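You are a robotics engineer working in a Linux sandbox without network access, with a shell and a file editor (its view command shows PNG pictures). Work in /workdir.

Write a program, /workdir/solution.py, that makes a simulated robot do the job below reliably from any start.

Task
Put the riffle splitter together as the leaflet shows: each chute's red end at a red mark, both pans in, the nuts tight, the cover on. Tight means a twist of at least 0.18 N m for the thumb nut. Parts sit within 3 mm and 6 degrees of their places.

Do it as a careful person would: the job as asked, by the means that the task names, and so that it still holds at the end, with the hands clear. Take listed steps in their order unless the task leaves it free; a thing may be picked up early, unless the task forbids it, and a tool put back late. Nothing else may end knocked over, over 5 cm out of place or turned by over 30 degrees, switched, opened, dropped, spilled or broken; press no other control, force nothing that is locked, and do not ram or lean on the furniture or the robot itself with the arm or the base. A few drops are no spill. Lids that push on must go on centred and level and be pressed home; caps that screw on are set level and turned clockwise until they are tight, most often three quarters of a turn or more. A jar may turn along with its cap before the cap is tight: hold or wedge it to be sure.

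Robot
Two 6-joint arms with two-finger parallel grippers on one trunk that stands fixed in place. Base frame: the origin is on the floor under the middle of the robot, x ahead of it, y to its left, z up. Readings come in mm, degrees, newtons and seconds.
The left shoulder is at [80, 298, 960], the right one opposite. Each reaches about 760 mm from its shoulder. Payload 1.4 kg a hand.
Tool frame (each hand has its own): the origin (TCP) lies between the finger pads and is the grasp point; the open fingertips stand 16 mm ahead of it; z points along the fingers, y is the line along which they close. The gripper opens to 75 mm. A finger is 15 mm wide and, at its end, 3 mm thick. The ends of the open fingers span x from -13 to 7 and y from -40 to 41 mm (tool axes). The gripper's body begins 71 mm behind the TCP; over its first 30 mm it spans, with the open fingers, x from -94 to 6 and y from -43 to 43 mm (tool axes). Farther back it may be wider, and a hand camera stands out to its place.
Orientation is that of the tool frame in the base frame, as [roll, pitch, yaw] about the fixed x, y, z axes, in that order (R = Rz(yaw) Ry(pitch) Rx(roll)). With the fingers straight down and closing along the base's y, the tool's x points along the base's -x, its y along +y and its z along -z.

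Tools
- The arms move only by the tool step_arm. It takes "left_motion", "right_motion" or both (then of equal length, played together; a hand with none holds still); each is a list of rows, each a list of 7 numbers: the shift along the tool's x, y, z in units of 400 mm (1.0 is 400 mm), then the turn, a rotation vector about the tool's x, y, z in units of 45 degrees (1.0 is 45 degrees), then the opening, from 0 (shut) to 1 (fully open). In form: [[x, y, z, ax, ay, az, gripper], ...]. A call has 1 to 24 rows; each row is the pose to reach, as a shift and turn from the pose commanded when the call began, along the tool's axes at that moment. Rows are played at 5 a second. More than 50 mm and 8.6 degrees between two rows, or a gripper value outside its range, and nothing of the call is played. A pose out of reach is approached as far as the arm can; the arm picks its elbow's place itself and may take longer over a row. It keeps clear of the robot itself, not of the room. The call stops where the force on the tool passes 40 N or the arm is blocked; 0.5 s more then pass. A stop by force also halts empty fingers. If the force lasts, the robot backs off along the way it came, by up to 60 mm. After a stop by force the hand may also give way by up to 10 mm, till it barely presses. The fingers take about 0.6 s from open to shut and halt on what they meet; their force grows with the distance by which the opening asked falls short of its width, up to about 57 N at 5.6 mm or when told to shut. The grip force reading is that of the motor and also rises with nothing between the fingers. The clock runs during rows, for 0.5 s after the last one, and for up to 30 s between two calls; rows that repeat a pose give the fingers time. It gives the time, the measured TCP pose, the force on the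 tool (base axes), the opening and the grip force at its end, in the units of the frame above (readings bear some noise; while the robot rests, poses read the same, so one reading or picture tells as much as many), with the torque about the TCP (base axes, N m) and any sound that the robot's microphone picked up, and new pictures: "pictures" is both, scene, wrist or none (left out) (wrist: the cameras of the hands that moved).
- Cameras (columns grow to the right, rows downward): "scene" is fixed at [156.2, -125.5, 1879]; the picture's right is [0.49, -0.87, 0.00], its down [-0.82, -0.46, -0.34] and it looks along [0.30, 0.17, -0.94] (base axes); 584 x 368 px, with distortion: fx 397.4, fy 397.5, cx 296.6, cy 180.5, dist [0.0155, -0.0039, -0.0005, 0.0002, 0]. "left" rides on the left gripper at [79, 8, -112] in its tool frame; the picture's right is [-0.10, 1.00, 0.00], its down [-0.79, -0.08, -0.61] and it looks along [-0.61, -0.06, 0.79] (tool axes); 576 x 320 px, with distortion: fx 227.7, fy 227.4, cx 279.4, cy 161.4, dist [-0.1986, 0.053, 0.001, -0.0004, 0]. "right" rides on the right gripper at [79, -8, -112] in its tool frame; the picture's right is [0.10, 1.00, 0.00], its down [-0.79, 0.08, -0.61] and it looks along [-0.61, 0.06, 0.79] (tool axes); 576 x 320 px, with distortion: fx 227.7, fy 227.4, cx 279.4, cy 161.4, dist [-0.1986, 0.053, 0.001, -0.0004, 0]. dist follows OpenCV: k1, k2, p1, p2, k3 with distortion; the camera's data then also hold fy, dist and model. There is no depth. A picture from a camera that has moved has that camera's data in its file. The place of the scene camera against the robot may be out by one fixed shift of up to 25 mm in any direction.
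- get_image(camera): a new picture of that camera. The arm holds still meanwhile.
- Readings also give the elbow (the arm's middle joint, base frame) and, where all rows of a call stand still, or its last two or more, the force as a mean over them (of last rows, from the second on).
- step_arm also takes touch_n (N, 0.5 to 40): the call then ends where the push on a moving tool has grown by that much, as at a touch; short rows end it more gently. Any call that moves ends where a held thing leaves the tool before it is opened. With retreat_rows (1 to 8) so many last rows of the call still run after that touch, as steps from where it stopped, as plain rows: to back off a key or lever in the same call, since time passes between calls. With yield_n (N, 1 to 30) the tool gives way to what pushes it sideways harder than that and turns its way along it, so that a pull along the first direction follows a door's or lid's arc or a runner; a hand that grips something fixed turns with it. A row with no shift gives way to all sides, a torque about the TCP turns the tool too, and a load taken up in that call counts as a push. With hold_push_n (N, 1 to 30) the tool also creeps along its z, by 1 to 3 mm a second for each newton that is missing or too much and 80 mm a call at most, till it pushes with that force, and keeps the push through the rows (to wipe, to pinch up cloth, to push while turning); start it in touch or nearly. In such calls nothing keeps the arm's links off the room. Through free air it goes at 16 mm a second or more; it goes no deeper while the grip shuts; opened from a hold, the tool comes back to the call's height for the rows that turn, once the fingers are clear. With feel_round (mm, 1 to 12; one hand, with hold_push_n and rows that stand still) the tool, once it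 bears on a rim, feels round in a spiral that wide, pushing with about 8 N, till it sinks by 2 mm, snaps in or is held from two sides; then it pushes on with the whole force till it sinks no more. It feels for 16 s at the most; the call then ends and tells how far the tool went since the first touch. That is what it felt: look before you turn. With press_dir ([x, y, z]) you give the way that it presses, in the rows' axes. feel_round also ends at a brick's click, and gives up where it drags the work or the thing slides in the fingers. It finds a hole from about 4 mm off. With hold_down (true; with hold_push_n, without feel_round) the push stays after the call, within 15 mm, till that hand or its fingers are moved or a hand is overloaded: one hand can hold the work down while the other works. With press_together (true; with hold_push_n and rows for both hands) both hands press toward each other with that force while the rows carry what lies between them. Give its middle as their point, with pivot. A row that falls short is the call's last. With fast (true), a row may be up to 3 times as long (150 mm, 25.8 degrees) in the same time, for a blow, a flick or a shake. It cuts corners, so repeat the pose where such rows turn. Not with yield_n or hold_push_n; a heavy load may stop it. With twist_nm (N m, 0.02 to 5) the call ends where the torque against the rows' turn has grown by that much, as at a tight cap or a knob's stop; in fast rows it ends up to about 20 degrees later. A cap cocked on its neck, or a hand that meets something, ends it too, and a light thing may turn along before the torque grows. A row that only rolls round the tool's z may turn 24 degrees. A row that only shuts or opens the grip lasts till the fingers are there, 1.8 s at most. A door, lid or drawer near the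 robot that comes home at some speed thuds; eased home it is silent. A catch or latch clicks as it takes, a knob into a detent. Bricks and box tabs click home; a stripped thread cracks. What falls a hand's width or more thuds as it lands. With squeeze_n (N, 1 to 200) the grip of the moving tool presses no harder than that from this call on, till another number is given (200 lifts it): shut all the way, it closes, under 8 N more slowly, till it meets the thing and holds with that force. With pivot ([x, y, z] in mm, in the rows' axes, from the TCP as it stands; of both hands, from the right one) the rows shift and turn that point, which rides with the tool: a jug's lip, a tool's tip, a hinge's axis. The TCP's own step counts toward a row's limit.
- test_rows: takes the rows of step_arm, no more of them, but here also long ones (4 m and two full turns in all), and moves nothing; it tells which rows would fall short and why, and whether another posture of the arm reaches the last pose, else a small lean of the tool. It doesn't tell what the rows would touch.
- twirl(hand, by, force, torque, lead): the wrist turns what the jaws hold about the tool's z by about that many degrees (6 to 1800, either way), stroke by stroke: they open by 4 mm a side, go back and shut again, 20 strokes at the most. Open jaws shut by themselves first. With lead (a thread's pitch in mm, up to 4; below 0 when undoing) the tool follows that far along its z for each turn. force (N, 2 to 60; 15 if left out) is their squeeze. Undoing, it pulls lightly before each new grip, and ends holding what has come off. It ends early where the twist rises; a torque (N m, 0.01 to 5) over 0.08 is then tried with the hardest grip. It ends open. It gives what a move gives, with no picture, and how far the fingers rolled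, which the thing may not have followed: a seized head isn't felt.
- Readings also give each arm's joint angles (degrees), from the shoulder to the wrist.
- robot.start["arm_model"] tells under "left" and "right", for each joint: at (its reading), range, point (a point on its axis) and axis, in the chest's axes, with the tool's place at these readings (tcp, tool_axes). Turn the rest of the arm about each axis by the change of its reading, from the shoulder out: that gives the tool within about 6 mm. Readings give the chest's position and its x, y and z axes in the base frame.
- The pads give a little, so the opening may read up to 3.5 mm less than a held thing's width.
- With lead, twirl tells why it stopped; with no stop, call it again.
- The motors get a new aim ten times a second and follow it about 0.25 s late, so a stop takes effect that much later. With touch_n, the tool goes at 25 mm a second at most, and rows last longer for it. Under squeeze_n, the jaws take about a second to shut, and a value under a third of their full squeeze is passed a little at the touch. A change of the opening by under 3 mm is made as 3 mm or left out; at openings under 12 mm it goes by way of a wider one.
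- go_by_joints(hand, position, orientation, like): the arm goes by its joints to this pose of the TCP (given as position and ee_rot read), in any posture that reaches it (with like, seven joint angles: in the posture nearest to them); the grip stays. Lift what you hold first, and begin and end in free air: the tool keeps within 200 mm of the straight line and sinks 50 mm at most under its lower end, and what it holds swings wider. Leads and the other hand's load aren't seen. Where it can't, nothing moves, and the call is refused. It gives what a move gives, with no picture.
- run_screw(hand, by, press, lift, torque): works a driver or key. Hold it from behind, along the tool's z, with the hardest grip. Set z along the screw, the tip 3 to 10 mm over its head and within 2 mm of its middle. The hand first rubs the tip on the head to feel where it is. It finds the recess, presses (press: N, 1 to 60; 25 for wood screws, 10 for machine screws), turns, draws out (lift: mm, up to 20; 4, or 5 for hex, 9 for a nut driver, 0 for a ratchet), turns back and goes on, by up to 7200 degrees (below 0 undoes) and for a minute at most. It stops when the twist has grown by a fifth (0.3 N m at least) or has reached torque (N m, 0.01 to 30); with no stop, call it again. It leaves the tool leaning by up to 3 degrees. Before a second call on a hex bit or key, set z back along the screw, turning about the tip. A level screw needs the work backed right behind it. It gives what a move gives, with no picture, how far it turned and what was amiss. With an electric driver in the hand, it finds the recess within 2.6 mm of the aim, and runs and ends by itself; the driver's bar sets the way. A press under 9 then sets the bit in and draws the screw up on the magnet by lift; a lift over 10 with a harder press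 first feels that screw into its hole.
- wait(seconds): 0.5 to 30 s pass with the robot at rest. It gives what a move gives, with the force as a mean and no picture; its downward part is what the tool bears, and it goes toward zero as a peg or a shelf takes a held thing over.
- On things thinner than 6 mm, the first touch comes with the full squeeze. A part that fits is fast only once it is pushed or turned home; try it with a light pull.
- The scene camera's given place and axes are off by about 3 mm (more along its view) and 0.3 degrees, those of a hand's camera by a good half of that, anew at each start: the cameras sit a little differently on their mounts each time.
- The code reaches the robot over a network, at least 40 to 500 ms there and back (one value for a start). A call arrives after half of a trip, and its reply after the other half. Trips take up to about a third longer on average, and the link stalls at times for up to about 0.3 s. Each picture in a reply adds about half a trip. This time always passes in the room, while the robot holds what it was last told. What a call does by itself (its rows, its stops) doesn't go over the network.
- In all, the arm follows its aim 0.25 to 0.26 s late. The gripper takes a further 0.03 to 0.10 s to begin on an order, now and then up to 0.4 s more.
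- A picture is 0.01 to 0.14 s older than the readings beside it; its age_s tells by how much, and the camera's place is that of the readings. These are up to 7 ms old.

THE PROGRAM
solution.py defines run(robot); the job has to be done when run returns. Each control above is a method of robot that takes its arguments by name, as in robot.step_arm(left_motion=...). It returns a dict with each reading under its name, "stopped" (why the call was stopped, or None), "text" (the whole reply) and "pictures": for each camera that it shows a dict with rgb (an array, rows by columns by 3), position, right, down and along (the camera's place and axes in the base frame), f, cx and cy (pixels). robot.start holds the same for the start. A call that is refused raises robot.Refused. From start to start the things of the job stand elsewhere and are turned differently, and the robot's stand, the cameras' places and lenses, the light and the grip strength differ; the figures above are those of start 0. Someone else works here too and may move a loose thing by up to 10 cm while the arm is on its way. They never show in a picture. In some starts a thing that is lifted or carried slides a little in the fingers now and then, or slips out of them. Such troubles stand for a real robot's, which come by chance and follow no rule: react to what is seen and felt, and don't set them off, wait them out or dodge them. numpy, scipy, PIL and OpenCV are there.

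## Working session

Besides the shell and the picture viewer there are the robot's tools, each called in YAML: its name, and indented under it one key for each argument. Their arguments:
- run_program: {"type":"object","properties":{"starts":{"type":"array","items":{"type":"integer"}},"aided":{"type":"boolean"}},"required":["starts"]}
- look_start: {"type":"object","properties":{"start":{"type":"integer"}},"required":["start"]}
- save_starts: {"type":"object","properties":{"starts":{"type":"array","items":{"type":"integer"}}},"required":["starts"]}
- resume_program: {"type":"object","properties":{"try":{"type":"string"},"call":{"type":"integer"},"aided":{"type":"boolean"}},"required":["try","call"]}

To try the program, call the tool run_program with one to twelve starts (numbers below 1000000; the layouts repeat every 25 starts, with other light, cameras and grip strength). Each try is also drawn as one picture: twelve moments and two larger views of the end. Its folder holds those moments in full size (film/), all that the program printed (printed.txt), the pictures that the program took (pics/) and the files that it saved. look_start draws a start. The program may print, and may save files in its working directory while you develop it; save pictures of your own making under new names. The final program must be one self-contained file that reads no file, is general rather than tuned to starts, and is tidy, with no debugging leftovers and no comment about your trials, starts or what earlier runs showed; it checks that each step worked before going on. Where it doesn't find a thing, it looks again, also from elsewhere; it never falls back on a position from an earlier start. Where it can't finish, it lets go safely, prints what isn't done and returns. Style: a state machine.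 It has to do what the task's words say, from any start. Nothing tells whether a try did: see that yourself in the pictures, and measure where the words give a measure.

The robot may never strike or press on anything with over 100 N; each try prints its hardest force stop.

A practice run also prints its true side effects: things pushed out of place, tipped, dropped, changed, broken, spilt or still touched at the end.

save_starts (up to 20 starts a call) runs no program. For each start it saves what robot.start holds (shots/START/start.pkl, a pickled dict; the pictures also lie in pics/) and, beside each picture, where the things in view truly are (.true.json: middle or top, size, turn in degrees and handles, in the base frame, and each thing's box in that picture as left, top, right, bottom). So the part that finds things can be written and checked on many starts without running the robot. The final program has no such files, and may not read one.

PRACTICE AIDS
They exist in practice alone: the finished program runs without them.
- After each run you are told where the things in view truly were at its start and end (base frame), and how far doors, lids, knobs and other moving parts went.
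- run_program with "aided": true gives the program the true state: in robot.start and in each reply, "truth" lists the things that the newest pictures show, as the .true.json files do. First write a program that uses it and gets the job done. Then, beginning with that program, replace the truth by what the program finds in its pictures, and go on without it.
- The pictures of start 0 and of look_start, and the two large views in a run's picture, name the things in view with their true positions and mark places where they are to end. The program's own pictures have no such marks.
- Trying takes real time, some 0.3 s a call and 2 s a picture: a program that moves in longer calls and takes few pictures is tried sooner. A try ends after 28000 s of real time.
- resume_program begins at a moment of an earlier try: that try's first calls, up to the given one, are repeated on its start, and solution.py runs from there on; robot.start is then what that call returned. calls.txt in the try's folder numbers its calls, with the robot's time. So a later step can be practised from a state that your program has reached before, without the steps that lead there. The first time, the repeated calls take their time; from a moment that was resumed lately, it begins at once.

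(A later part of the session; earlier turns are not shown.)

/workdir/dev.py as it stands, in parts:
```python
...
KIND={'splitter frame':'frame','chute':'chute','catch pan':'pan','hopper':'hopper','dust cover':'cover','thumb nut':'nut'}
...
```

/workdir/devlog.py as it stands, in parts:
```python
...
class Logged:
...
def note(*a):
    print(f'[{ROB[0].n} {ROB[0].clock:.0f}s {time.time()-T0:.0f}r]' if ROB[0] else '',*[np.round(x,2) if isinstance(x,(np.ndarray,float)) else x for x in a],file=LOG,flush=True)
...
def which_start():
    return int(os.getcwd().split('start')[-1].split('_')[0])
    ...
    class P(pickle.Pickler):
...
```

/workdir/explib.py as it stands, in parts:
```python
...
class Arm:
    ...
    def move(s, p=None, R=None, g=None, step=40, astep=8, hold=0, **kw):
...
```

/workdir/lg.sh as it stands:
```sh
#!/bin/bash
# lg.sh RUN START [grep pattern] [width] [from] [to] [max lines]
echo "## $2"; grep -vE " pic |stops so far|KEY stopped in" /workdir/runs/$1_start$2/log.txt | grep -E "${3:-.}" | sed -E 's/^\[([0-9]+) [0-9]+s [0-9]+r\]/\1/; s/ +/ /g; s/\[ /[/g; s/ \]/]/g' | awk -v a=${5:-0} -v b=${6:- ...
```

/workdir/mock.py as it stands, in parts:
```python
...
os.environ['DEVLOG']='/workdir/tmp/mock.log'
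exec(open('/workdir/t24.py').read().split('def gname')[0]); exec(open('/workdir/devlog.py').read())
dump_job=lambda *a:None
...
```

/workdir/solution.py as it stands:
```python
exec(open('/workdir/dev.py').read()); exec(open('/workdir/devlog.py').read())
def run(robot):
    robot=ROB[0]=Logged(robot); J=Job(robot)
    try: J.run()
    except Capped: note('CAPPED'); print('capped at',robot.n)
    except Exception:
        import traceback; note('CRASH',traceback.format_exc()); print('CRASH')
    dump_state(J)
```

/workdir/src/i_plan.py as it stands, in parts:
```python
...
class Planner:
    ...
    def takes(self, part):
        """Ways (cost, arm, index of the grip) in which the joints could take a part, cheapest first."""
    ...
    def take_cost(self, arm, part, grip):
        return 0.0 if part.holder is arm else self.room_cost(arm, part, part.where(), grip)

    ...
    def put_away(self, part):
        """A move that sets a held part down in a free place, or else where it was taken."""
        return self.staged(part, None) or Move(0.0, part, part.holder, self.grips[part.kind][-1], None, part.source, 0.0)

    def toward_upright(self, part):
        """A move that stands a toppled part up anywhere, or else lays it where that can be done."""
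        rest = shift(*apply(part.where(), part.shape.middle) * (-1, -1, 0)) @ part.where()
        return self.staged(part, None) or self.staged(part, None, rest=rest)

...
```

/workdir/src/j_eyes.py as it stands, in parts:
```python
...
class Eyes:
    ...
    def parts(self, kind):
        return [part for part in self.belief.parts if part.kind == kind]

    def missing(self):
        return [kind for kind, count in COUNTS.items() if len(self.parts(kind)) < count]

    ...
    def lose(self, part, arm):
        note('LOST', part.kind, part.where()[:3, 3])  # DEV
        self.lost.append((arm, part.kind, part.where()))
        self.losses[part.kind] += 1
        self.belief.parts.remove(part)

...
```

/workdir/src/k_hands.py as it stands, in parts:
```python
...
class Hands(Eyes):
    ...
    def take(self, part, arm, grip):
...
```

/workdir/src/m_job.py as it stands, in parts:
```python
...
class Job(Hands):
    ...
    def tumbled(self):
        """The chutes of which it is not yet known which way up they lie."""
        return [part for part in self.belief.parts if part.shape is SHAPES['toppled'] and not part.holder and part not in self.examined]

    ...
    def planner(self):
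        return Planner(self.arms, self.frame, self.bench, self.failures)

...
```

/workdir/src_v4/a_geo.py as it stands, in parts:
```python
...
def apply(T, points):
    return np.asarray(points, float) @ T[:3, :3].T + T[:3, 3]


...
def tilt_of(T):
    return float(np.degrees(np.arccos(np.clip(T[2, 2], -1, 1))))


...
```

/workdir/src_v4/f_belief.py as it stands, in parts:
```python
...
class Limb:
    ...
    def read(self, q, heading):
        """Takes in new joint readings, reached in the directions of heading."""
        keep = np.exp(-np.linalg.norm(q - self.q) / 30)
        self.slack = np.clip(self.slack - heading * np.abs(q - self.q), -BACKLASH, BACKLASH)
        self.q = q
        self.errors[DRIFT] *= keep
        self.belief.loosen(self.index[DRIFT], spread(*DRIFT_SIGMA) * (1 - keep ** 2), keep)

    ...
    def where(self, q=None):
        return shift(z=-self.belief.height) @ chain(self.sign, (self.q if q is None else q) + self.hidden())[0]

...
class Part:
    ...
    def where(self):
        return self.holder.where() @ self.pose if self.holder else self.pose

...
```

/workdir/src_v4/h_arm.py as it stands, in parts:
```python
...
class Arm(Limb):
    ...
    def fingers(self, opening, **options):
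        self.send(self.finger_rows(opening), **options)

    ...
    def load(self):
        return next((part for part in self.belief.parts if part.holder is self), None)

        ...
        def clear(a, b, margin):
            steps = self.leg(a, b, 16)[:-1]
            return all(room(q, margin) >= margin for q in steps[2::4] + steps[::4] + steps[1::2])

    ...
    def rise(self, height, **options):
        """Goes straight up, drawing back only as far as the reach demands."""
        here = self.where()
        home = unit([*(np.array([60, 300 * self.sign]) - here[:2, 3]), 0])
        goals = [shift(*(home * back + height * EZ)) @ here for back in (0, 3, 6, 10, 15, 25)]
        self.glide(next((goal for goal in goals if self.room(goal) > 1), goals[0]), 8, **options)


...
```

```bash
cd /workdir; cat > sol_drop2.py <<'EOF'
exec(open('/workdir/dev.py').read()); exec(open('/workdir/devlog.py').read())
PLAN=['nut','hopper','nut','cover','chute','pan','nut','chute','nut']
rng=np.random.default_rng(which_start()); LAST={}; SEEN={}
old_snap=snap
def snap(B,view,limb,found,tag=''):
    old_snap(B,view,limb,found,tag)
    t=ROB[0].truth; t=t['things'] if isinstance(t,dict) else t
    SEEN['t']=t or []
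def report(self):
    if not LAST: return
    kind,xy=LAST['kind'],LAST['xy']
    tr=sorted(((x['centre'],x['yaw'],x['tilt']) for x in SEEN['t'] if KIND.get(x['name'])==kind),key=lambda x:np.hypot(*(np.array(x[0][:2])-xy)))[:1]
    mine=sorted(self.parts(kind),key=lambda p:np.hypot(*(p.where()[:2,3]-xy)))[:1]
    note('RESULT',kind,'h',LAST['h'],'from',xy.round(),'true',tr,'mine',[(apply(p.where(),p.shape.middle).round(),round(tilt_of(p.where())),round(p.match,2)) for p in mine],'missing',self.missing())
    LAST.clear()
def do_choose(self):
    self.move=None
    for arm in self.arms:
        if arm.load(): self.move=self.planner().put_away(arm.load()); return State.SET_DOWN
    if self.tumbled(): return State.EXAMINE
    report(self)
    for p in self.parts('chute'):
        if p.shape is SHAPES['toppled'] and not p.holder and self.failures['up',p]<5:
            self.failures['up',p]+=1; self.move=self.planner().toward_upright(p); note('UPRIGHT',self.move and (round(self.move.cost,1),round(tilt_of(self.move.goal))))
            if self.move: return State.TAKE
    for k in self.missing(): COUNTS[k]=len(self.parts(k))
    while PLAN:
        kind=PLAN.pop(0); P=self.planner(); opts=[]
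        for part in self.parts(kind):
            for cost,arm,i in P.takes(part)[:12]:
                g=GRIPS[kind][i]; opts.append((cost+P.take_cost(arm,part,g)+rng.uniform(0,1.5)+(0 if g.fitting else 2),part,arm,g))
        opts=[o for o in opts if o[0]<np.inf]
        if not opts: note('NOGRIP',kind); continue
        _,part,arm,g=min(opts,key=lambda o:o[0])
        self.take(part,arm,g); h=int(rng.choice([36,36,60,90,105]))
        if h>36: arm.rise(h-36)
        LAST.update(kind=kind,xy=part.where()[:2,3],h=round(part.where()[2,3]))
        arm.fingers(arm.width+12); self.lose(part,arm); arm.rise(HOVER)
        return State.SEARCH
    raise Capped
Job.do_choose=do_choose
def run(robot):
    robot=ROB[0]=Logged(robot); J=Job(robot); robot.cap=230
    try: J.run()
    except Capped: note('CAPPED'); print('capped at',robot.n)
    except Exception:
        import traceback; note('CRASH',traceback.format_exc()); print('CRASH')
EOF
cp sol_drop2.py solution.py; python mock.py 7 | tail -2
```

```text
The splitter is assembled.
7 302 calls 874 s 28 []
```

run_program:
  starts: [400,401,402,404,405,406,407,408]
  aided: true

```text
start 400: the program ran to its end; ended at 754 s after 230 calls; force stops 0; side effects: none; picture: runs/025_start400/film.png
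truly, at the start (base frame, mm): splitter frame middle [513.0, 34.0, 805.0], turned -92.0 degrees; chute middle [364.0, 160.0, 765.0], turned 175.0 degrees; chute middle [380.0, 222.0, 765.0], turned 85.0 degrees; chute middle [379.0, 289.0, 765.0], turned 72.0 degrees; chute middle [384.0, 345.0, 765.0], turned -109.0 degrees; chute middle [411.0, 417.0, 765.0], turned 94.0 degrees; chute middle [481.0, 234.0, 765.0], turned -176.0 degrees; chute middle [478.0, 283.0, 765.0], turned 90.0 degrees; chute middle [454.0, 326.0, 765.0], turned -119.0 degrees; chute middle [475.0, 378.0, 765.0], turned -83.0 degrees; chute middle [457.0, 470.0, 765.0], turned 115.0 degrees; catch pan middle [551.0, 309.0, 761.0], turned -91.0 degrees; catch pan middle [698.0, 376.0, 761.0], turned -119.0 degrees; hopper middle [422.0, -292.0, 763.0], turned 91.0 degrees; dust cover middle [564.0, -236.0, 756.0], turned -91.0 degrees; thumb nut middle [672.0, -215.0, 748.0], turned 116.0 degrees
truly, at the end (base frame, mm): splitter frame middle [513.0, 34.0, 805.0], turned -92.0 degrees; chute middle [364.0, 160.0, 765.0], turned 175.0 degrees; chute middle [387.0, 477.0, 765.0], turned 50.0 degrees; chute middle [409.0, 274.0, 765.0], turned 30.0 degrees; chute middle [581.0, 475.0, 747.0], turned 97.0 degrees; chute middle [410.0, 418.0, 765.0], turned 93.0 degrees; chute middle [481.0, 234.0, 765.0], turned -176.0 degrees; chute middle [478.0, 283.0, 765.0], turned 90.0 degrees; chute middle [454.0, 326.0, 765.0], turned -119.0 degrees; chute middle [475.0, 378.0, 765.0], turned -83.0 degrees; chute middle [457.0, 470.0, 765.0], turned 115.0 degrees; catch pan middle [546.0, 311.0, 761.0], turned -91.0 degrees; catch pan middle [698.0, 376.0, 761.0], turned -119.0 degrees; hopper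 middle [421.0, -299.0, 763.0], turned 91.0 degrees; dust cover middle [560.0, -238.0, 756.0], turned -91.0 degrees; thumb nut middle [672.0, -215.0, 748.0], turned 116.0 degrees
capped at 230

start 401: the program ran to its end; ended at 339 s after 117 calls; force stops 0; side effects: none; picture: runs/025_start401/film.png
truly, at the start (base frame, mm): splitter frame middle [500.0, -48.0, 805.0], turned 102.0 degrees; chute middle [387.0, 137.0, 765.0], turned -88.0 degrees; chute middle [380.0, 182.0, 765.0], turned 69.0 degrees; chute middle [397.0, 235.0, 765.0], turned 89.0 degrees; chute middle [371.0, 283.0, 765.0], turned -103.0 degrees; chute middle [407.0, 358.0, 765.0], turned -84.0 degrees; chute middle [520.0, 139.0, 765.0], turned -83.0 degrees; chute middle [601.0, 137.0, 765.0], turned 91.0 degrees; chute middle [472.0, 246.0, 765.0], turned -87.0 degrees; chute middle [482.0, 287.0, 765.0], turned -85.0 degrees; chute middle [511.0, 355.0, 765.0], turned 178.0 degrees; catch pan middle [580.0, 260.0, 761.0], turned -80.0 degrees; catch pan middle [689.0, 310.0, 761.0], turned 84.0 degrees; hopper middle [392.0, -404.0, 763.0], turned -90.0 degrees; dust cover middle [519.0, -450.0, 756.0], turned -82.0 degrees; thumb nut middle [573.0, -268.0, 748.0], turned -137.0 degrees
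truly, at the end (base frame, mm): splitter frame middle [500.0, -48.0, 805.0], turned 102.0 degrees; chute middle [387.0, 137.0, 765.0], turned -88.0 degrees; chute middle [380.0, 182.0, 765.0], turned 69.0 degrees; chute middle [397.0, 235.0, 765.0], turned 89.0 degrees; chute middle [371.0, 283.0, 765.0], turned -103.0 degrees; chute middle [404.0, 357.0, 765.0], turned -85.0 degrees; chute middle [520.0, 139.0, 765.0], turned -83.0 degrees; chute middle [601.0, 137.0, 765.0], turned 91.0 degrees; chute middle [472.0, 246.0, 765.0], turned -87.0 degrees; chute middle [467.0, 286.0, 765.0], turned -82.0 degrees; chute middle [511.0, 355.0, 765.0], turned 178.0 degrees; catch pan middle [576.0, 268.0, 761.0], turned -78.0 degrees; catch pan middle [689.0, 310.0, 761.0], turned 84.0 degrees; hopper middle [393.0, -407.0, 763.0], turned -89.0 degrees; dust cover middle [519.0, -450.0, 756.0], turned -82.0 degrees; thumb nut middle [563.0, -265.0, 748.0], turned -134.0 degrees
capped at 117

start 402: the program ran to its end; ended at 478 s after 143 calls; force stops 0; side effects: none; picture: runs/025_start402/film.png
truly, at the start (base frame, mm): splitter frame middle [494.0, -77.0, 805.0], turned -81.0 degrees; chute middle [400.0, 132.0, 765.0], turned -88.0 degrees; chute middle [386.0, 167.0, 765.0], turned 93.0 degrees; chute middle [384.0, 257.0, 765.0], turned 49.0 degrees; chute middle [347.0, 341.0, 765.0], turned -130.0 degrees; chute middle [422.0, 417.0, 765.0], turned 127.0 degrees; chute middle [470.0, 135.0, 765.0], turned -101.0 degrees; chute middle [405.0, 207.0, 765.0], turned 80.0 degrees; chute middle [456.0, 288.0, 765.0], turned -68.0 degrees; chute middle [416.0, 345.0, 765.0], turned -75.0 degrees; chute middle [493.0, 366.0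, 765.0], turned 4.0 degrees; catch pan middle [559.0, 249.0, 761.0], turned -90.0 degrees; catch pan middle [701.0, 272.0, 761.0], turned 106.0 degrees; hopper middle [403.0, -433.0, 763.0], turned -96.0 degrees; dust cover middle [554.0, -412.0, 756.0], turned -89.0 degrees; thumb nut middle [657.0, -338.0, 748.0], turned -28.0 degrees
truly, at the end (base frame, mm): splitter frame middle [494.0, -77.0, 805.0], turned -81.0 degrees; chute middle [400.0, 132.0, 765.0], turned -88.0 degrees; chute middle [384.0, 168.0, 765.0], turned 92.0 degrees; chute middle [384.0, 257.0, 765.0], turned 49.0 degrees; chute middle [347.0, 341.0, 765.0], turned -130.0 degrees; chute middle [422.0, 417.0, 765.0], turned 127.0 degrees; chute middle [470.0, 135.0, 765.0], turned -101.0 degrees; chute middle [405.0, 207.0, 765.0], turned 80.0 degrees; chute middle [456.0, 288.0, 765.0], turned -68.0 degrees; chute middle [420.0, 313.0, 747.0], turned 147.0 degrees; chute middle [493.0, 366.0, 765.0], turned 4.0 degrees; catch pan middle [560.0, 253.0, 761.0], turned -89.0 degrees; catch pan middle [701.0, 272.0, 761.0], turned 106.0 degrees; hopper middle [404.0, -423.0, 763.0], turned -95.0 degrees; dust cover middle [587.0, -451.0, 756.0], turned -91.0 degrees; thumb nut middle [646.0, -339.0, 748.0], turned -29.0 degrees
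capped at 143

start 404: the program ran to its end; ended at 544 s after 172 calls; force stops 0; side effects: none; picture: runs/025_start404/film.png
truly, at the start (base frame, mm): splitter frame middle [561.0, -16.0, 805.0], turned -92.0 degrees; chute middle [414.0, 136.0, 765.0], turned -163.0 degrees; chute middle [435.0, 227.0, 765.0], turned 80.0 degrees; chute middle [449.0, 319.0, 765.0], turned 80.0 degrees; chute middle [392.0, 296.0, 765.0], turned -168.0 degrees; chute middle [419.0, 471.0, 765.0], turned -164.0 degrees; chute middle [514.0, 176.0, 765.0], turned 22.0 degrees; chute middle [535.0, 245.0, 765.0], turned 87.0 degrees; chute middle [528.0, 281.0, 765.0], turned -90.0 degrees; chute middle [527.0, 344.0, 765.0], turned -86.0 degrees; chute middle [536.0, 414.0, 765.0], turned 149.0 degrees; catch pan middle [621.0, 284.0, 761.0], turned -80.0 degrees; catch pan middle [732.0, 314.0, 761.0], turned -97.0 degrees; hopper middle [470.0, -356.0, 763.0], turned -85.0 degrees; dust cover middle [593.0, -320.0, 756.0], turned -90.0 degrees; thumb nut middle [673.0, -209.0, 748.0], turned 166.0 degrees
truly, at the end (base frame, mm): splitter frame middle [561.0, -16.0, 805.0], turned -92.0 degrees; chute middle [414.0, 136.0, 765.0], turned -163.0 degrees; chute middle [435.0, 227.0, 765.0], turned 80.0 degrees; chute middle [453.0, 323.0, 765.0], turned 73.0 degrees; chute middle [424.0, 42.0, 765.0], turned 131.0 degrees; chute middle [419.0, 471.0, 765.0], turned -164.0 degrees; chute middle [514.0, 176.0, 765.0], turned 22.0 degrees; chute middle [535.0, 245.0, 765.0], turned 87.0 degrees; chute middle [528.0, 281.0, 765.0], turned -90.0 degrees; chute middle [523.0, 343.0, 765.0], turned -88.0 degrees; chute middle [536.0, 414.0,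 765.0], turned 149.0 degrees; catch pan middle [621.0, 289.0, 761.0], turned -79.0 degrees; catch pan middle [732.0, 314.0, 761.0], turned -97.0 degrees; hopper middle [468.0, -352.0, 763.0], turned -86.0 degrees; dust cover middle [592.0, -319.0, 756.0], turned -90.0 degrees; thumb nut middle [652.0, -215.0, 748.0], turned 166.0 degrees
capped at 172

start 405: the program ran to its end; ended at 343 s after 117 calls; force stops 0; side effects: none; picture: runs/025_start405/film.png
truly, at the start (base frame, mm): splitter frame middle [524.0, 16.0, 805.0], turned -91.0 degrees; chute middle [388.0, 205.0, 765.0], turned -166.0 degrees; chute middle [339.0, 257.0, 765.0], turned 168.0 degrees; chute middle [378.0, 325.0, 765.0], turned 179.0 degrees; chute middle [378.0, 419.0, 765.0], turned -83.0 degrees; chute middle [424.0, 463.0, 765.0], turned 87.0 degrees; chute middle [468.0, 200.0, 765.0], turned 60.0 degrees; chute middle [450.0, 260.0, 765.0], turned -7.0 degrees; chute middle [417.0, 330.0, 765.0], turned 11.0 degrees; chute middle [472.0, 371.0, 765.0], turned -98.0 degrees; chute middle [531.0, 455.0, 765.0], turned -81.0 degrees; catch pan middle [584.0, 301.0, 761.0], turned -90.0 degrees; catch pan middle [668.0, 350.0, 761.0], turned -92.0 degrees; hopper middle [409.0, -334.0, 763.0], turned -89.0 degrees; dust cover middle [540.0, -257.0, 756.0], turned -88.0 degrees; thumb nut middle [641.0, -255.0, 748.0], turned -99.0 degrees
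truly, at the end (base frame, mm): splitter frame middle [524.0, 16.0, 805.0], turned -91.0 degrees; chute middle [389.0, 202.0, 765.0], turned -167.0 degrees; chute middle [339.0, 257.0, 765.0], turned 168.0 degrees; chute middle [378.0, 325.0, 765.0], turned 179.0 degrees; chute middle [378.0, 419.0, 765.0], turned -83.0 degrees; chute middle [424.0, 463.0, 765.0], turned 87.0 degrees; chute middle [468.0, 200.0, 765.0], turned 60.0 degrees; chute middle [450.0, 260.0, 765.0], turned -7.0 degrees; chute middle [417.0, 332.0, 765.0], turned 10.0 degrees; chute middle [472.0, 371.0, 765.0], turned -98.0 degrees; chute middle [531.0, 455.0, 765.0], turned -81.0 degrees; catch pan middle [583.0, 296.0, 761.0], turned -91.0 degrees; catch pan middle [668.0, 350.0, 761.0], turned -92.0 degrees; hopper middle [405.0, -325.0, 763.0], turned -87.0 degrees; dust cover middle [540.0, -256.0, 756.0], turned -87.0 degrees; thumb nut middle [639.0, -252.0, 748.0], turned -100.0 degrees
truly, parts that move: brown sample box lid flap turns from 90 (shut) to 0 (open) degrees: 0 at the start, 0 to 0 on the way, 0 at the end
capped at 117

start 406: the program ran to its end; ended at 418 s after 129 calls; force stops 0; side effects: none; picture: runs/025_start406/film.png
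truly, at the start (base frame, mm): splitter frame middle [503.0, -76.0, 805.0], turned 92.0 degrees; chute middle [430.0, 138.0, 765.0], turned -85.0 degrees; chute middle [378.0, 171.0, 765.0], turned 88.0 degrees; chute middle [392.0, 213.0, 765.0], turned 65.0 degrees; chute middle [410.0, 269.0, 765.0], turned -65.0 degrees; chute middle [445.0, 386.0, 765.0], turned 109.0 degrees; chute middle [532.0, 108.0, 765.0], turned -88.0 degrees; chute middle [482.0, 195.0, 765.0], turned -79.0 degrees; chute middle [478.0, 231.0, 765.0], turned -90.0 degrees; chute middle [483.0, 298.0, 765.0], turned 101.0 degrees; chute middle [514.0, 383.0, 765.0], turned -72.0 degrees; catch pan middle [563.0, 229.0, 761.0], turned -88.0 degrees; catch pan middle [691.0, 249.0, 761.0], turned -53.0 degrees; hopper middle [408.0, -401.0, 763.0], turned -93.0 degrees; dust cover middle [543.0, -403.0, 756.0], turned -97.0 degrees; thumb nut middle [682.0, -316.0, 748.0], turned -93.0 degrees
truly, at the end (base frame, mm): splitter frame middle [503.0, -76.0, 805.0], turned 92.0 degrees; chute middle [430.0, 138.0, 765.0], turned -85.0 degrees; chute middle [375.0, 142.0, 747.0], turned 148.0 degrees; chute middle [387.0, 194.0, 747.0], turned -148.0 degrees; chute middle [410.0, 269.0, 765.0], turned -65.0 degrees; chute middle [444.0, 386.0, 765.0], turned 109.0 degrees; chute middle [532.0, 108.0, 765.0], turned -88.0 degrees; chute middle [482.0, 195.0, 765.0], turned -79.0 degrees; chute middle [478.0, 231.0, 765.0], turned -90.0 degrees; chute middle [483.0, 298.0, 765.0], turned 101.0 degrees; chute middle [514.0, 383.0, 765.0], turned -72.0 degrees; catch pan middle [561.0, 225.0, 761.0], turned -89.0 degrees; catch pan middle [691.0, 249.0, 761.0], turned -53.0 degrees; hopper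 middle [405.0, -408.0, 763.0], turned -94.0 degrees; dust cover middle [542.0, -401.0, 756.0], turned -97.0 degrees; thumb nut middle [682.0, -316.0, 748.0], turned -93.0 degrees
capped at 129

start 407: the program ran to its end; ended at 441 s after 149 calls; force stops 0; side effects: none; picture: runs/025_start407/film.png
truly, at the start (base frame, mm): splitter frame middle [504.0, -85.0, 805.0], turned -89.0 degrees; chute middle [476.0, 92.0, 765.0], turned 74.0 degrees; chute middle [420.0, 151.0, 765.0], turned 164.0 degrees; chute middle [384.0, 247.0, 765.0], turned 108.0 degrees; chute middle [489.0, 309.0, 765.0], turned -51.0 degrees; chute middle [551.0, 397.0, 765.0], turned -143.0 degrees; chute middle [561.0, 115.0, 765.0], turned -77.0 degrees; chute middle [489.0, 142.0, 765.0], turned 69.0 degrees; chute middle [488.0, 222.0, 765.0], turned -83.0 degrees; chute middle [479.0, 258.0, 765.0], turned -98.0 degrees; chute middle [379.0, 323.0, 765.0], turned 75.0 degrees; catch pan middle [575.0, 258.0, 761.0], turned -95.0 degrees; catch pan middle [696.0, 253.0, 761.0], turned -79.0 degrees; hopper middle [407.0, -412.0, 763.0], turned -90.0 degrees; dust cover middle [544.0, -407.0, 756.0], turned -84.0 degrees; thumb nut middle [692.0, -325.0, 748.0], turned 119.0 degrees
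truly, at the end (base frame, mm): splitter frame middle [504.0, -85.0, 805.0], turned -89.0 degrees; chute middle [476.0, 92.0, 765.0], turned 74.0 degrees; chute middle [420.0, 151.0, 765.0], turned 164.0 degrees; chute middle [385.0, 246.0, 765.0], turned 109.0 degrees; chute middle [489.0, 309.0, 765.0], turned -51.0 degrees; chute middle [551.0, 397.0, 765.0], turned -143.0 degrees; chute middle [561.0, 115.0, 765.0], turned -77.0 degrees; chute middle [489.0, 142.0, 765.0], turned 69.0 degrees; chute middle [488.0, 222.0, 765.0], turned -83.0 degrees; chute middle [479.0, 258.0, 765.0], turned -98.0 degrees; chute middle [426.0, 339.0, 765.0], turned 90.0 degrees; catch pan middle [575.0, 253.0, 761.0], turned -96.0 degrees; catch pan middle [696.0, 253.0, 761.0], turned -79.0 degrees; hopper middle [406.0, -415.0, 763.0], turned -91.0 degrees; dust cover middle [543.0, -408.0, 756.0], turned -84.0 degrees; thumb nut middle [692.0, -325.0, 748.0], turned 119.0 degrees
capped at 149

start 408: the program ran to its end; ended at 336 s after 120 calls; force stops 0; side effects: none; picture: runs/025_start408/film.png
truly, at the start (base frame, mm): splitter frame middle [508.0, -20.0, 805.0], turned -90.0 degrees; chute middle [405.0, 190.0, 765.0], turned 94.0 degrees; chute middle [395.0, 230.0, 765.0], turned 94.0 degrees; chute middle [335.0, 258.0, 765.0], turned -179.0 degrees; chute middle [398.0, 301.0, 765.0], turned -73.0 degrees; chute middle [367.0, 353.0, 765.0], turned -83.0 degrees; chute middle [537.0, 176.0, 765.0], turned -112.0 degrees; chute middle [490.0, 235.0, 765.0], turned 61.0 degrees; chute middle [491.0, 283.0, 765.0], turned -92.0 degrees; chute middle [465.0, 362.0, 765.0], turned -80.0 degrees; chute middle [476.0, 423.0,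 765.0], turned -51.0 degrees; catch pan middle [570.0, 322.0, 761.0], turned -92.0 degrees; catch pan middle [661.0, 335.0, 761.0], turned -98.0 degrees; hopper middle [386.0, -421.0, 763.0], turned 87.0 degrees; dust cover middle [526.0, -334.0, 756.0], turned -100.0 degrees; thumb nut middle [595.0, -200.0, 748.0], turned -14.0 degrees
truly, at the end (base frame, mm): splitter frame middle [508.0, -20.0, 805.0], turned -90.0 degrees; chute middle [405.0, 190.0, 765.0], turned 94.0 degrees; chute middle [395.0, 230.0, 765.0], turned 94.0 degrees; chute middle [333.0, 259.0, 765.0], turned -179.0 degrees; chute middle [398.0, 301.0, 765.0], turned -73.0 degrees; chute middle [367.0, 353.0, 765.0], turned -83.0 degrees; chute middle [537.0, 176.0, 765.0], turned -112.0 degrees; chute middle [490.0, 235.0, 765.0], turned 61.0 degrees; chute middle [491.0, 283.0, 765.0], turned -92.0 degrees; chute middle [465.0, 362.0, 765.0], turned -80.0 degrees; chute middle [471.0, 419.0, 765.0], turned -55.0 degrees; catch pan middle [573.0, 319.0, 761.0], turned -92.0 degrees; catch pan middle [661.0, 335.0, 761.0], turned -98.0 degrees; hopper middle [384.0, -412.0, 763.0], turned 87.0 degrees; dust cover middle [525.0, -334.0, 756.0], turned -100.0 degrees; thumb nut middle [633.0, -121.0, 753.0], turned 42.0 degrees
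capped at 120
```

```bash
cd /workdir; for s in 400 401 402 404 405 406 407 408; do ./lg.sh 025 $s "RESULT|UPRIGHT|NOGRIP|TROUBLE|examined|CRASH" 170 0 999 40 | sed 's/np.float64//g; s/array//g; s/\.0//g; s/missing \[\]//; s/RESULT //'; done
```

```text
## 400
26 nut h 58 from [557. -448.] true [([672, -215, 748], 116, 0)] mine [(([557., -448., 8.]), 0, 1)] 
36 hopper h 55 from [417. -301.] true [([421, -299, 763], 91, 0)] mine [(([418., -303., 23.]), 0, 0.77)] 
46 nut h 30 from [552. -448.] true [([672, -215, 748], 116, 0)] mine [(([552., -447., 8.]), 0, 1)] 
56 cover h 86 from [555. -243.] true [([560, -238, 756], -91, 0)] mine [(([557., -243., 16.]), 0, 0.99)] 
68 examined [3.2 -1.5 -0.5 0.] 89 []
68 chute h 33 from [379. 221.] true [([388, 245, 747], -80, 90)] mine [(([388., 242., 7.]), 89, 0.73)] 
68 UPRIGHT ((9.6), 89)
84 examined [3.2 -0.5 -0.5 -1.5] 89 []
84 UPRIGHT ((8.7), 0)
99 examined [3.2 -1. 0. -1.] 0 [1.45 1.6 0.14]
108 pan h 30 from [547. 306.] true [([546, 311, 761], -91, 0)] mine [(([546., 307., 21.]), 0, 0.89)] 
118 nut h 33 from [551. -447.] true [([672, -215, 748], 116, 0)] mine [(([551., -446., 8.]), 0, 1)] 
140 examined [3.2 -1.5 -0.5 -0.5] 88 []
143 examined [3.2 -1.5 0. -1.] 3 [0.3 0.12 04]
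146 examined [0. -1.5 -1.5 -0.3] 88 []
146 chute h 87 from [378. 285.] true [([384, 307, 747], -54, 90)] mine [(([381., 303., 8.]), 88, 0.59)] 
146 UPRIGHT ((10.6), 0)
162 examined [3.2 -1. 0. -1.5] 1 [0.16 06 05]
162 UPRIGHT ((7.3), 0)
178 examined [3.2 -0.5 0. -1.5] 0 [32 3.21 2.67]
178 UPRIGHT ((9.7), 0)
194 examined [3.2 -1. 0. -1.5] 1 [2.6 32 3.72]
197 examined [3.2 -1.5 0. -1.5] 1 [3.72 46 2.12]
197 UPRIGHT ((11.5), 88)
212 examined [2.2 0. -1. -1.5] 88 []
212 UPRIGHT ((11.5), 88)
227 examined [2.2 -0.5 -0.5 -1.5] 88 []
227 UPRIGHT ((8.9), 0)
## 401
27 nut h 103 from [562. -292.] true [([567, -267, 748], -137, 0)] mine [(([564., -292., 8.]), 0, 0.89)] 
36 hopper h 88 from [382. -423.] true [([393, -407, 763], -89, 0)] mine [(([384., -425., 23.]), 0, 0.72)] 
46 nut h 87 from [562. -290.] true [([569, -266, 748], -135, 0)] mine [(([565., -291., 8.]), 0, 0.89)] 
54 cover h 34 from [508. -473.] true [([519, -450, 756], -82, 0)] mine [(([508., -473., 16.]), 0, 1)] 
68 examined [2.2 0. -1.5 -1.5] 0 [3.8 2.61 2.58]
68 chute h 58 from [498. 268.] true [([472, 246, 765], -87, 0)] mine [(([487., 267., 25.]), 0, 0.57)] 
78 pan h 53 from [595. 244.] true [([576, 268, 761], -78, 0)] mine [(([593., 246., 21.]), 0, 0.97)] 
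88 nut h 104 from [560. -291.] true [([565, -266, 748], -134, 0)] mine [(([561., -291., 8.]), 0, 0.95)] 
101 examined [2.2 0. -1.5 -1.5] 0 [3.69 2.33 2.61]
101 chute h 87 from [427. 341.] true [([404, 357, 765], -85, 0)] mine [(([427., 340., 25.]), 0, 0.88)] 
117 examined [3.2 -1. 0. -1.] 1 [31 2.41 2.39]
117 nut h 88 from [560. -290.] true [([563, -265, 748], -134, 0)] mine [(([560., -290., 8.]), 0, 0)] 
## 402
28 nut h 58 from [656. -331.] true [([655, -338, 748], -28, 0)] mine [(([655., -331., 8.]), 0, 1)] 
36 hopper h 31 from [404. -422.] true [([404, -423, 763], -95, 0)] mine [(([406., -419., 23.]), 0, 0.65)] 
46 nut h 32 from [652. -332.] true [([652, -340, 748], -28, 0)] mine [(([652., -333., 8.]), 0, 1)] 
57 cover h 61 from [589. -446.] true [([587, -451, 756], -91, 0)] mine [(([589., -446., 16.]), 0, 0.97)] 
68 TROUBLE the chute is not where it was
79 TROUBLE the chute is not where it was
98 chute h 57 from [407. 353.] true [([420, 313, 747], 147, 90)] mine [(([338., 348., 25.]), 0, 0)] missing ['chute']
108 pan h 32 from [553. 261.] true [([560, 253, 761], -89, 0)] mine [(([553., 262., 21.]), 0, 0.97)] 
118 nut h 32 from [651. -334.] true [([651, -341, 748], -28, 0)] mine [(([652., -334., 8.]), 0, 0.95)] 
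131 examined [3.2 -1.5 0. -1.] 1 [2.8 2.42 37]
131 chute h 34 from [378. 175.] true [([384, 168, 765], 92, 0)] mine [(([376., 173., 25.]), 1, 0.48)] 
143 nut h 55 from [647. -331.] true [([646, -339, 748], -29, 0)] mine [(([647., -331., 8.]), 0, 1)] 
## 404
29 nut h 83 from [668. -221.] true [([668, -210, 748], 166, 0)] mine [(([668., -222., 8.]), 0, 1)] 
39 hopper h 33 from [463. -360.] true [([468, -352, 763], -86, 0)] mine [(([464., -358., 23.]), 0, 0.78)] 
50 nut h 86 from [664. -224.] true [([663, -213, 748], 166, 0)] mine [(([663., -224., 8.]), 0, 0.89)] 
60 cover h 106 from [591. -328.] true [([592, -319, 756], -90, 0)] mine [(([590., -328., 16.]), 0, 0.95)] 
72 examined [3.2 -1.5 0. -1.5] 1 [2.23 1.96 2.22]
75 examined [0.2 -1. -1.5 -0.5] 88 []
75 chute h 35 from [407. 293.] true [([406, 304, 747], -4, 90)] mine [(([420., 303., 6.]), 88, 1)] 
75 UPRIGHT ((11.9), 88)
91 examined [3.2 -0.5 -0.5 -1.5] 89 []
91 UPRIGHT ((10.1), 0)
107 examined [3.2 -0.5 0. -1.] 0 [0.22 0.25]
107 UPRIGHT ((9.9), 0)
126 examined [3.2 -1. 0. -1.5] 1 [2.61 2.99 2.54]
134 pan h 34 from [635. 282.] true [([621, 289, 761], -79, 0)] mine [(([633., 282., 21.]), 0, 0.91)] 
146 nut h 83 from [657. -225.] true [([656, -214, 748], 166, 0)] mine [(([658., -225., 8.]), 0, 1)] 
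161 examined [2.2 0. -1.5 -1.5] 0 [47 2.59 2.57]
161 chute h 83 from [536. 339.] true [([523, 343, 765], -88, 0)] mine [(([536., 337., 25.]), 0, 0.66)] 
172 nut h 101 from [652. -226.] true [([652, -215, 748], 166, 0)] mine [(([653., -226., 8.]), 0, 0.95)] 
## 405
29 nut h 90 from [659. -259.] true [([641, -255, 748], -100, 0)] mine [(([658., -258., 8.]), 0, 1)] 
39 hopper h 85 from [423. -329.] true [([405, -325, 763], -87, 0)] mine [(([422., -327., 23.]), 0, 0.72)] 
49 nut h 59 from [658. -257.] true [([643, -254, 748], -100, 0)] mine [(([660., -258., 8.]), 0, 1)] 
58 cover h 87 from [556. -259.] true [([540, -256, 756], -87, 0)] mine [(([557., -259., 16.]), 0, 0.99)] 
70 examined [3.2 0. -0.5 -1.5] 1 [1.95 2.56 2.69]
70 chute h 36 from [410. 201.] true [([389, 202, 765], -167, 0)] mine [(([408., 200., 25.]), 1, 0.75)] 
82 pan h 92 from [605. 297.] true [([583, 296, 761], -91, 0)] mine [(([604., 295., 21.]), 0, 0.93)] 
94 nut h 81 from [655. -255.] true [([637, -252, 748], -100, 0)] mine [(([654., -256., 8.]), 0, 1)] 
107 examined [3.2 -0.5 -0.5 -1.5] 0 [1.98 2.43 2.14]
107 chute h 35 from [437. 331.] true [([417, 332, 765], 10, 0)] mine [(([436., 331., 25.]), 0, 0.9)] 
117 nut h 36 from [656. -256.] true [([639, -252, 748], -100, 0)] mine [(([656., -255., 8.]), 0, 1)] 
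## 406
28 nut h 102 from [677. -450.] true [([682, -316, 748], -93, 0)] mine [(([675., -450., 8.]), 0, 0.84)] 
36 hopper h 30 from [416. -399.] true [([405, -408, 763], -94, 0)] mine [(([415., -400., 23.]), 0, 0.64)] 
46 nut h 55 from [674. -448.] true [([682, -316, 748], -93, 0)] mine [(([671., -445., 8.]), 0, 0.95)] 
54 cover h 32 from [551. -390.] true [([542, -401, 756], -97, 0)] mine [(([552., -391., 16.]), 0, 0.97)] 
84 chute h 33 from [388. 224.] true [([387, 194, 747], -148, 90)] mine [(([405., 279., 25.]), 0, 0)] missing ['chute']
94 pan h 32 from [560. 240.] true [([561, 225, 761], -89, 0)] mine [(([557., 239., 21.]), 0, 0.96)] 
104 nut h 33 from [669. -444.] true [([682, -316, 748], -93, 0)] mine [(([669., -443., 8.]), 0, 0.79)] 
117 examined [3.2 -1. 0. -1.5] 0 [2.44 3.34 2.1]
117 chute h 33 from [436. 398.] true [([444, 386, 765], 109, 0)] mine [(([435., 399., 25.]), 0, 0.4)] 
129 nut h 34 from [668. -443.] true [([682, -316, 748], -93, 0)] mine [(([668., -442., 8.]), 0, 0.79)] 
## 407
27 nut h 33 from [625. -342.] true [([692, -325, 748], 119, 0)] mine [(([624., -342., 8.]), 0, 0.89)] 
39 hopper h 101 from [403. -420.] true [([406, -415, 763], -91, 0)] mine [(([403., -419., 23.]), 0, 0.75)] 
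50 nut h 102 from [621. -343.] true [([692, -325, 748], 119, 0)] mine [(([618., -342., 8.]), 0, 0.89)] 
58 cover h 32 from [539. -413.] true [([543, -408, 756], -84, 0)] mine [(([540., -414., 17.]), 0, 1)] 
71 examined [3. -0.3 0. -1.] 89 []
71 chute h 87 from [377. 321.] true [([361, 287, 747], 138, 90)] mine [(([363., 287., 6.]), 89, 0.95)] 
71 UPRIGHT ((10.4), 89)
85 examined [3.2 -0.5 -0.5 -1.5] 88 []
85 UPRIGHT ((8.2), 0)
102 examined [3.2 -1.5 0. -1.] 0 [1.86 1.71]
112 pan h 87 from [575. 252.] true [([575, 253, 761], -96, 0)] mine [(([575., 251., 21.]), 0, 0.97)] 
124 nut h 86 from [614. -341.] true [([692, -325, 748], 119, 0)] mine [(([614., -341., 8.]), 0, 1)] 
138 examined [3.2 -1.5 0. -1.] 1 [2.46 1.8 1.66]
138 chute h 101 from [428. 338.] true [([426, 339, 765], 90, 0)] mine [(([427., 338., 25.]), 1, 0.86)] 
149 nut h 32 from [613. -344.] true [([692, -325, 748], 119, 0)] mine [(([612., -343., 8.]), 0, 1)] 
## 408
25 nut h 36 from [604. -188.] true [([597, -199, 748], -15, 0)] mine [(([603., -189., 8.]), 0, 1)] 
35 hopper h 55 from [394. -409.] true [([384, -412, 763], 87, 0)] mine [(([394., -406., 23.]), 0, 0.59)] 
44 nut h 34 from [604. -189.] true [([598, -200, 748], -15, 0)] mine [(([603., -189., 8.]), 0, 1)] 
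54 cover h 103 from [533. -325.] true [([525, -334, 756], -100, 0)] mine [(([533., -326., 16.]), 0, 0.98)] 
68 examined [3.2 -0.5 -0.5 -1.5] 1 [1.88 2.36 2.77]
68 chute h 58 from [329. 268.] true [([333, 259, 765], -179, 0)] mine [(([328., 265., 25.]), 1, 0.74)] 
78 pan h 33 from [568. 332.] true [([573, 319, 761], -92, 0)] mine [(([568., 331., 21.]), 0, 1)] 
98 nut h 54 from [598. -190.] true [([633, -121, 753], 42, 90)] mine [(([624., -123., 8.]), 0, 0.69)] 
111 examined [2.2 0. -1. -1.5] 1 [2.87 3.15 3.28]
111 chute h 32 from [465. 433.] true [([471, 419, 765], -55, 0)] mine [(([462., 431., 25.]), 1, 0.39)] 
120 nut h 36 from [704. -323.] true [([633, -121, 753], 42, 90)] mine [(([703., -323., 8.]), 0, 0.89)] 
```

```bash
cd /workdir && ls && wc -l src/*.py && cat lg.sh && cat multi.py | head -40 && cat rp.py
```

```text
__pycache__
ba0.py
build.py
built.py
bundle.py
cmp.py
dev.py
devinit.py
devlog.py
e1.py
e2.py
e3.py
e4.py
e5.py
ed.py
explib.py
f1.py
f2.py
f3.py
f4.py
k0.py
k1.py
k2.py
lg.sh
mock.py
multi.py
obs.py
old_hands.py
pics
replay.py
rp.py
runs
shots
show.py
sol_dev.py
sol_drop.py
sol_drop2.py
sol_full.py
solution.py
src
src_v1
src_v2
src_v3
src_v4
start0
t1.py
t10.py
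t11.py
t12.py
t13.py
t14.py
t15.py
t16.py
t17.py
t18.py
t19.py
t2.py
t20.py
t21.py
t22.py
t23.py
t24.py
t25.py
t26.py
t27.py
t28.py
t29.py
t3.py
t30.py
t31.py
t32.py
t33.py
t34.py
t35.py
t36.py
t37.py
t38.py
t39.py
t39b.py
t4.py
t40.py
t41.py
t42.py
t43.py
t44.py
t45.py
t46.py
t47.py
t48.py
t49.py
t5.py
t50.py
t51.py
t52.py
t53.py
t54.py
t55.py
t56.py
t57.py
t58.py
t59.py
t6.py
t60.py
t61.py
t62.py
t63.py
t64.py
t7.py
t8.py
t9.py
tmp
topmap.py
tp.py
vis0.py
zoom.py
   115 src/a_geo.py
   155 src/b_shape.py
   152 src/c_parts.py
    54 src/d_kin.py
   100 src/e_view.py
   279 src/f_belief.py
   213 src/f_find.py
    63 src/g_grips.py
   346 src/h_arm.py
   268 src/i_plan.py
   207 src/j_eyes.py
   304 src/k_hands.py
    93 src/l_nuts.py
   249 src/m_job.py
  2598 total
#!/bin/bash
# lg.sh RUN START [grep pattern] [width] [from] [to] [max lines]
echo "## $2"; grep -vE " pic |stops so far|KEY stopped in" /workdir/runs/$1_start$2/log.txt | grep -E "${3:-.}" | sed -E 's/^\[([0-9]+) [0-9]+s [0-9]+r\]/\1/; s/ +/ /g; s/\[ /[/g; s/ \]/]/g' | awk -v a=${5:-0} -v b=${6:-99999} '$1+0>=a && $1+0<=b' | cut -c1-${4:-150} | head -${7:-50}
import sys,cv2,glob,numpy as np
# multi.py "018_start6:12,13 018_start12:14" cols scale [crop]
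o=[]
for spec in sys.argv[1].split():
    r,idx=spec.split(':')
    for i in eval('['+idx+']'):
        im=cv2.imread(f'/workdir/runs/{r}/obs/{i:03d}.jpg')
        if len(sys.argv)>4: x0,x1,y0,y1=eval(sys.argv[4]); im=im[y0:y1,x0:x1].copy(); cv2.putText(im,f'{i}',(5,25),0,.8,(0,255,255),2)
        sc=float(sys.argv[3]); o.append(cv2.resize(im,None,fx=sc,fy=sc,interpolation=cv2.INTER_AREA if sc<1 else cv2.INTER_CUBIC))
cols=int(sys.argv[2])
while len(o)%cols: o.append(np.zeros_like(o[0]))
cv2.imwrite('/workdir/tmp/a.png',np.vstack([np.hstack(o[i:i+cols]) for i in range(0,len(o),cols)]))
# offline replay of a run from a saved state; replies come from the tape whatever is asked
import os
os.environ['DEVLOG']='/dev/null'; os.environ['DEVOBS']='/workdir/runs/tmp/obs'
exec(open('/workdir/replay.py').read()); exec(open('/workdir/devlog.py').read())
dump_job=lambda *a:None
class End(Exception): pass
class Taped:
    Refused=KeyError
    def __init__(s,T,n,last): s.T,s.n,s.last_n,s.clock=T,n,last,0; s.start=T[0]
    def nxt(s,**k):
        s.n+=1
        if s.n>s.last_n: raise End
        return loaded(s.T[s.n])
    step_arm=get_image=nxt
def resume(run,name,last):
    T=tape(run); f=glob.glob(f'/workdir/runs/{run}/states/{name}*')[0]
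    R=ROB[0]=Taped(T,int(os.path.basename(f)[:4]),last); J=load_job(f,R)
    return J,R,T
def walk(J,T,n0,n1,each):
    """Feeds replies n0+1..n1 to the arms; each(n,arm) is called for those with a picture."""
    for n in range(n0+1,n1+1):
        for arm in J.arms:
            if arm.side+'_position' in T[n]:
                if np.abs(joints_for(arm.sign,read_pose(T[n],arm.side))-arm.q).max()>.01 or arm.side in (T[n].get('pictures') or {}) or abs(T[n][arm.side+'_width']-arm.width)>1:
                    head(arm,T[n])
                    if arm.picture: each(n,arm)
import sys; LOG=sys.stdout
```

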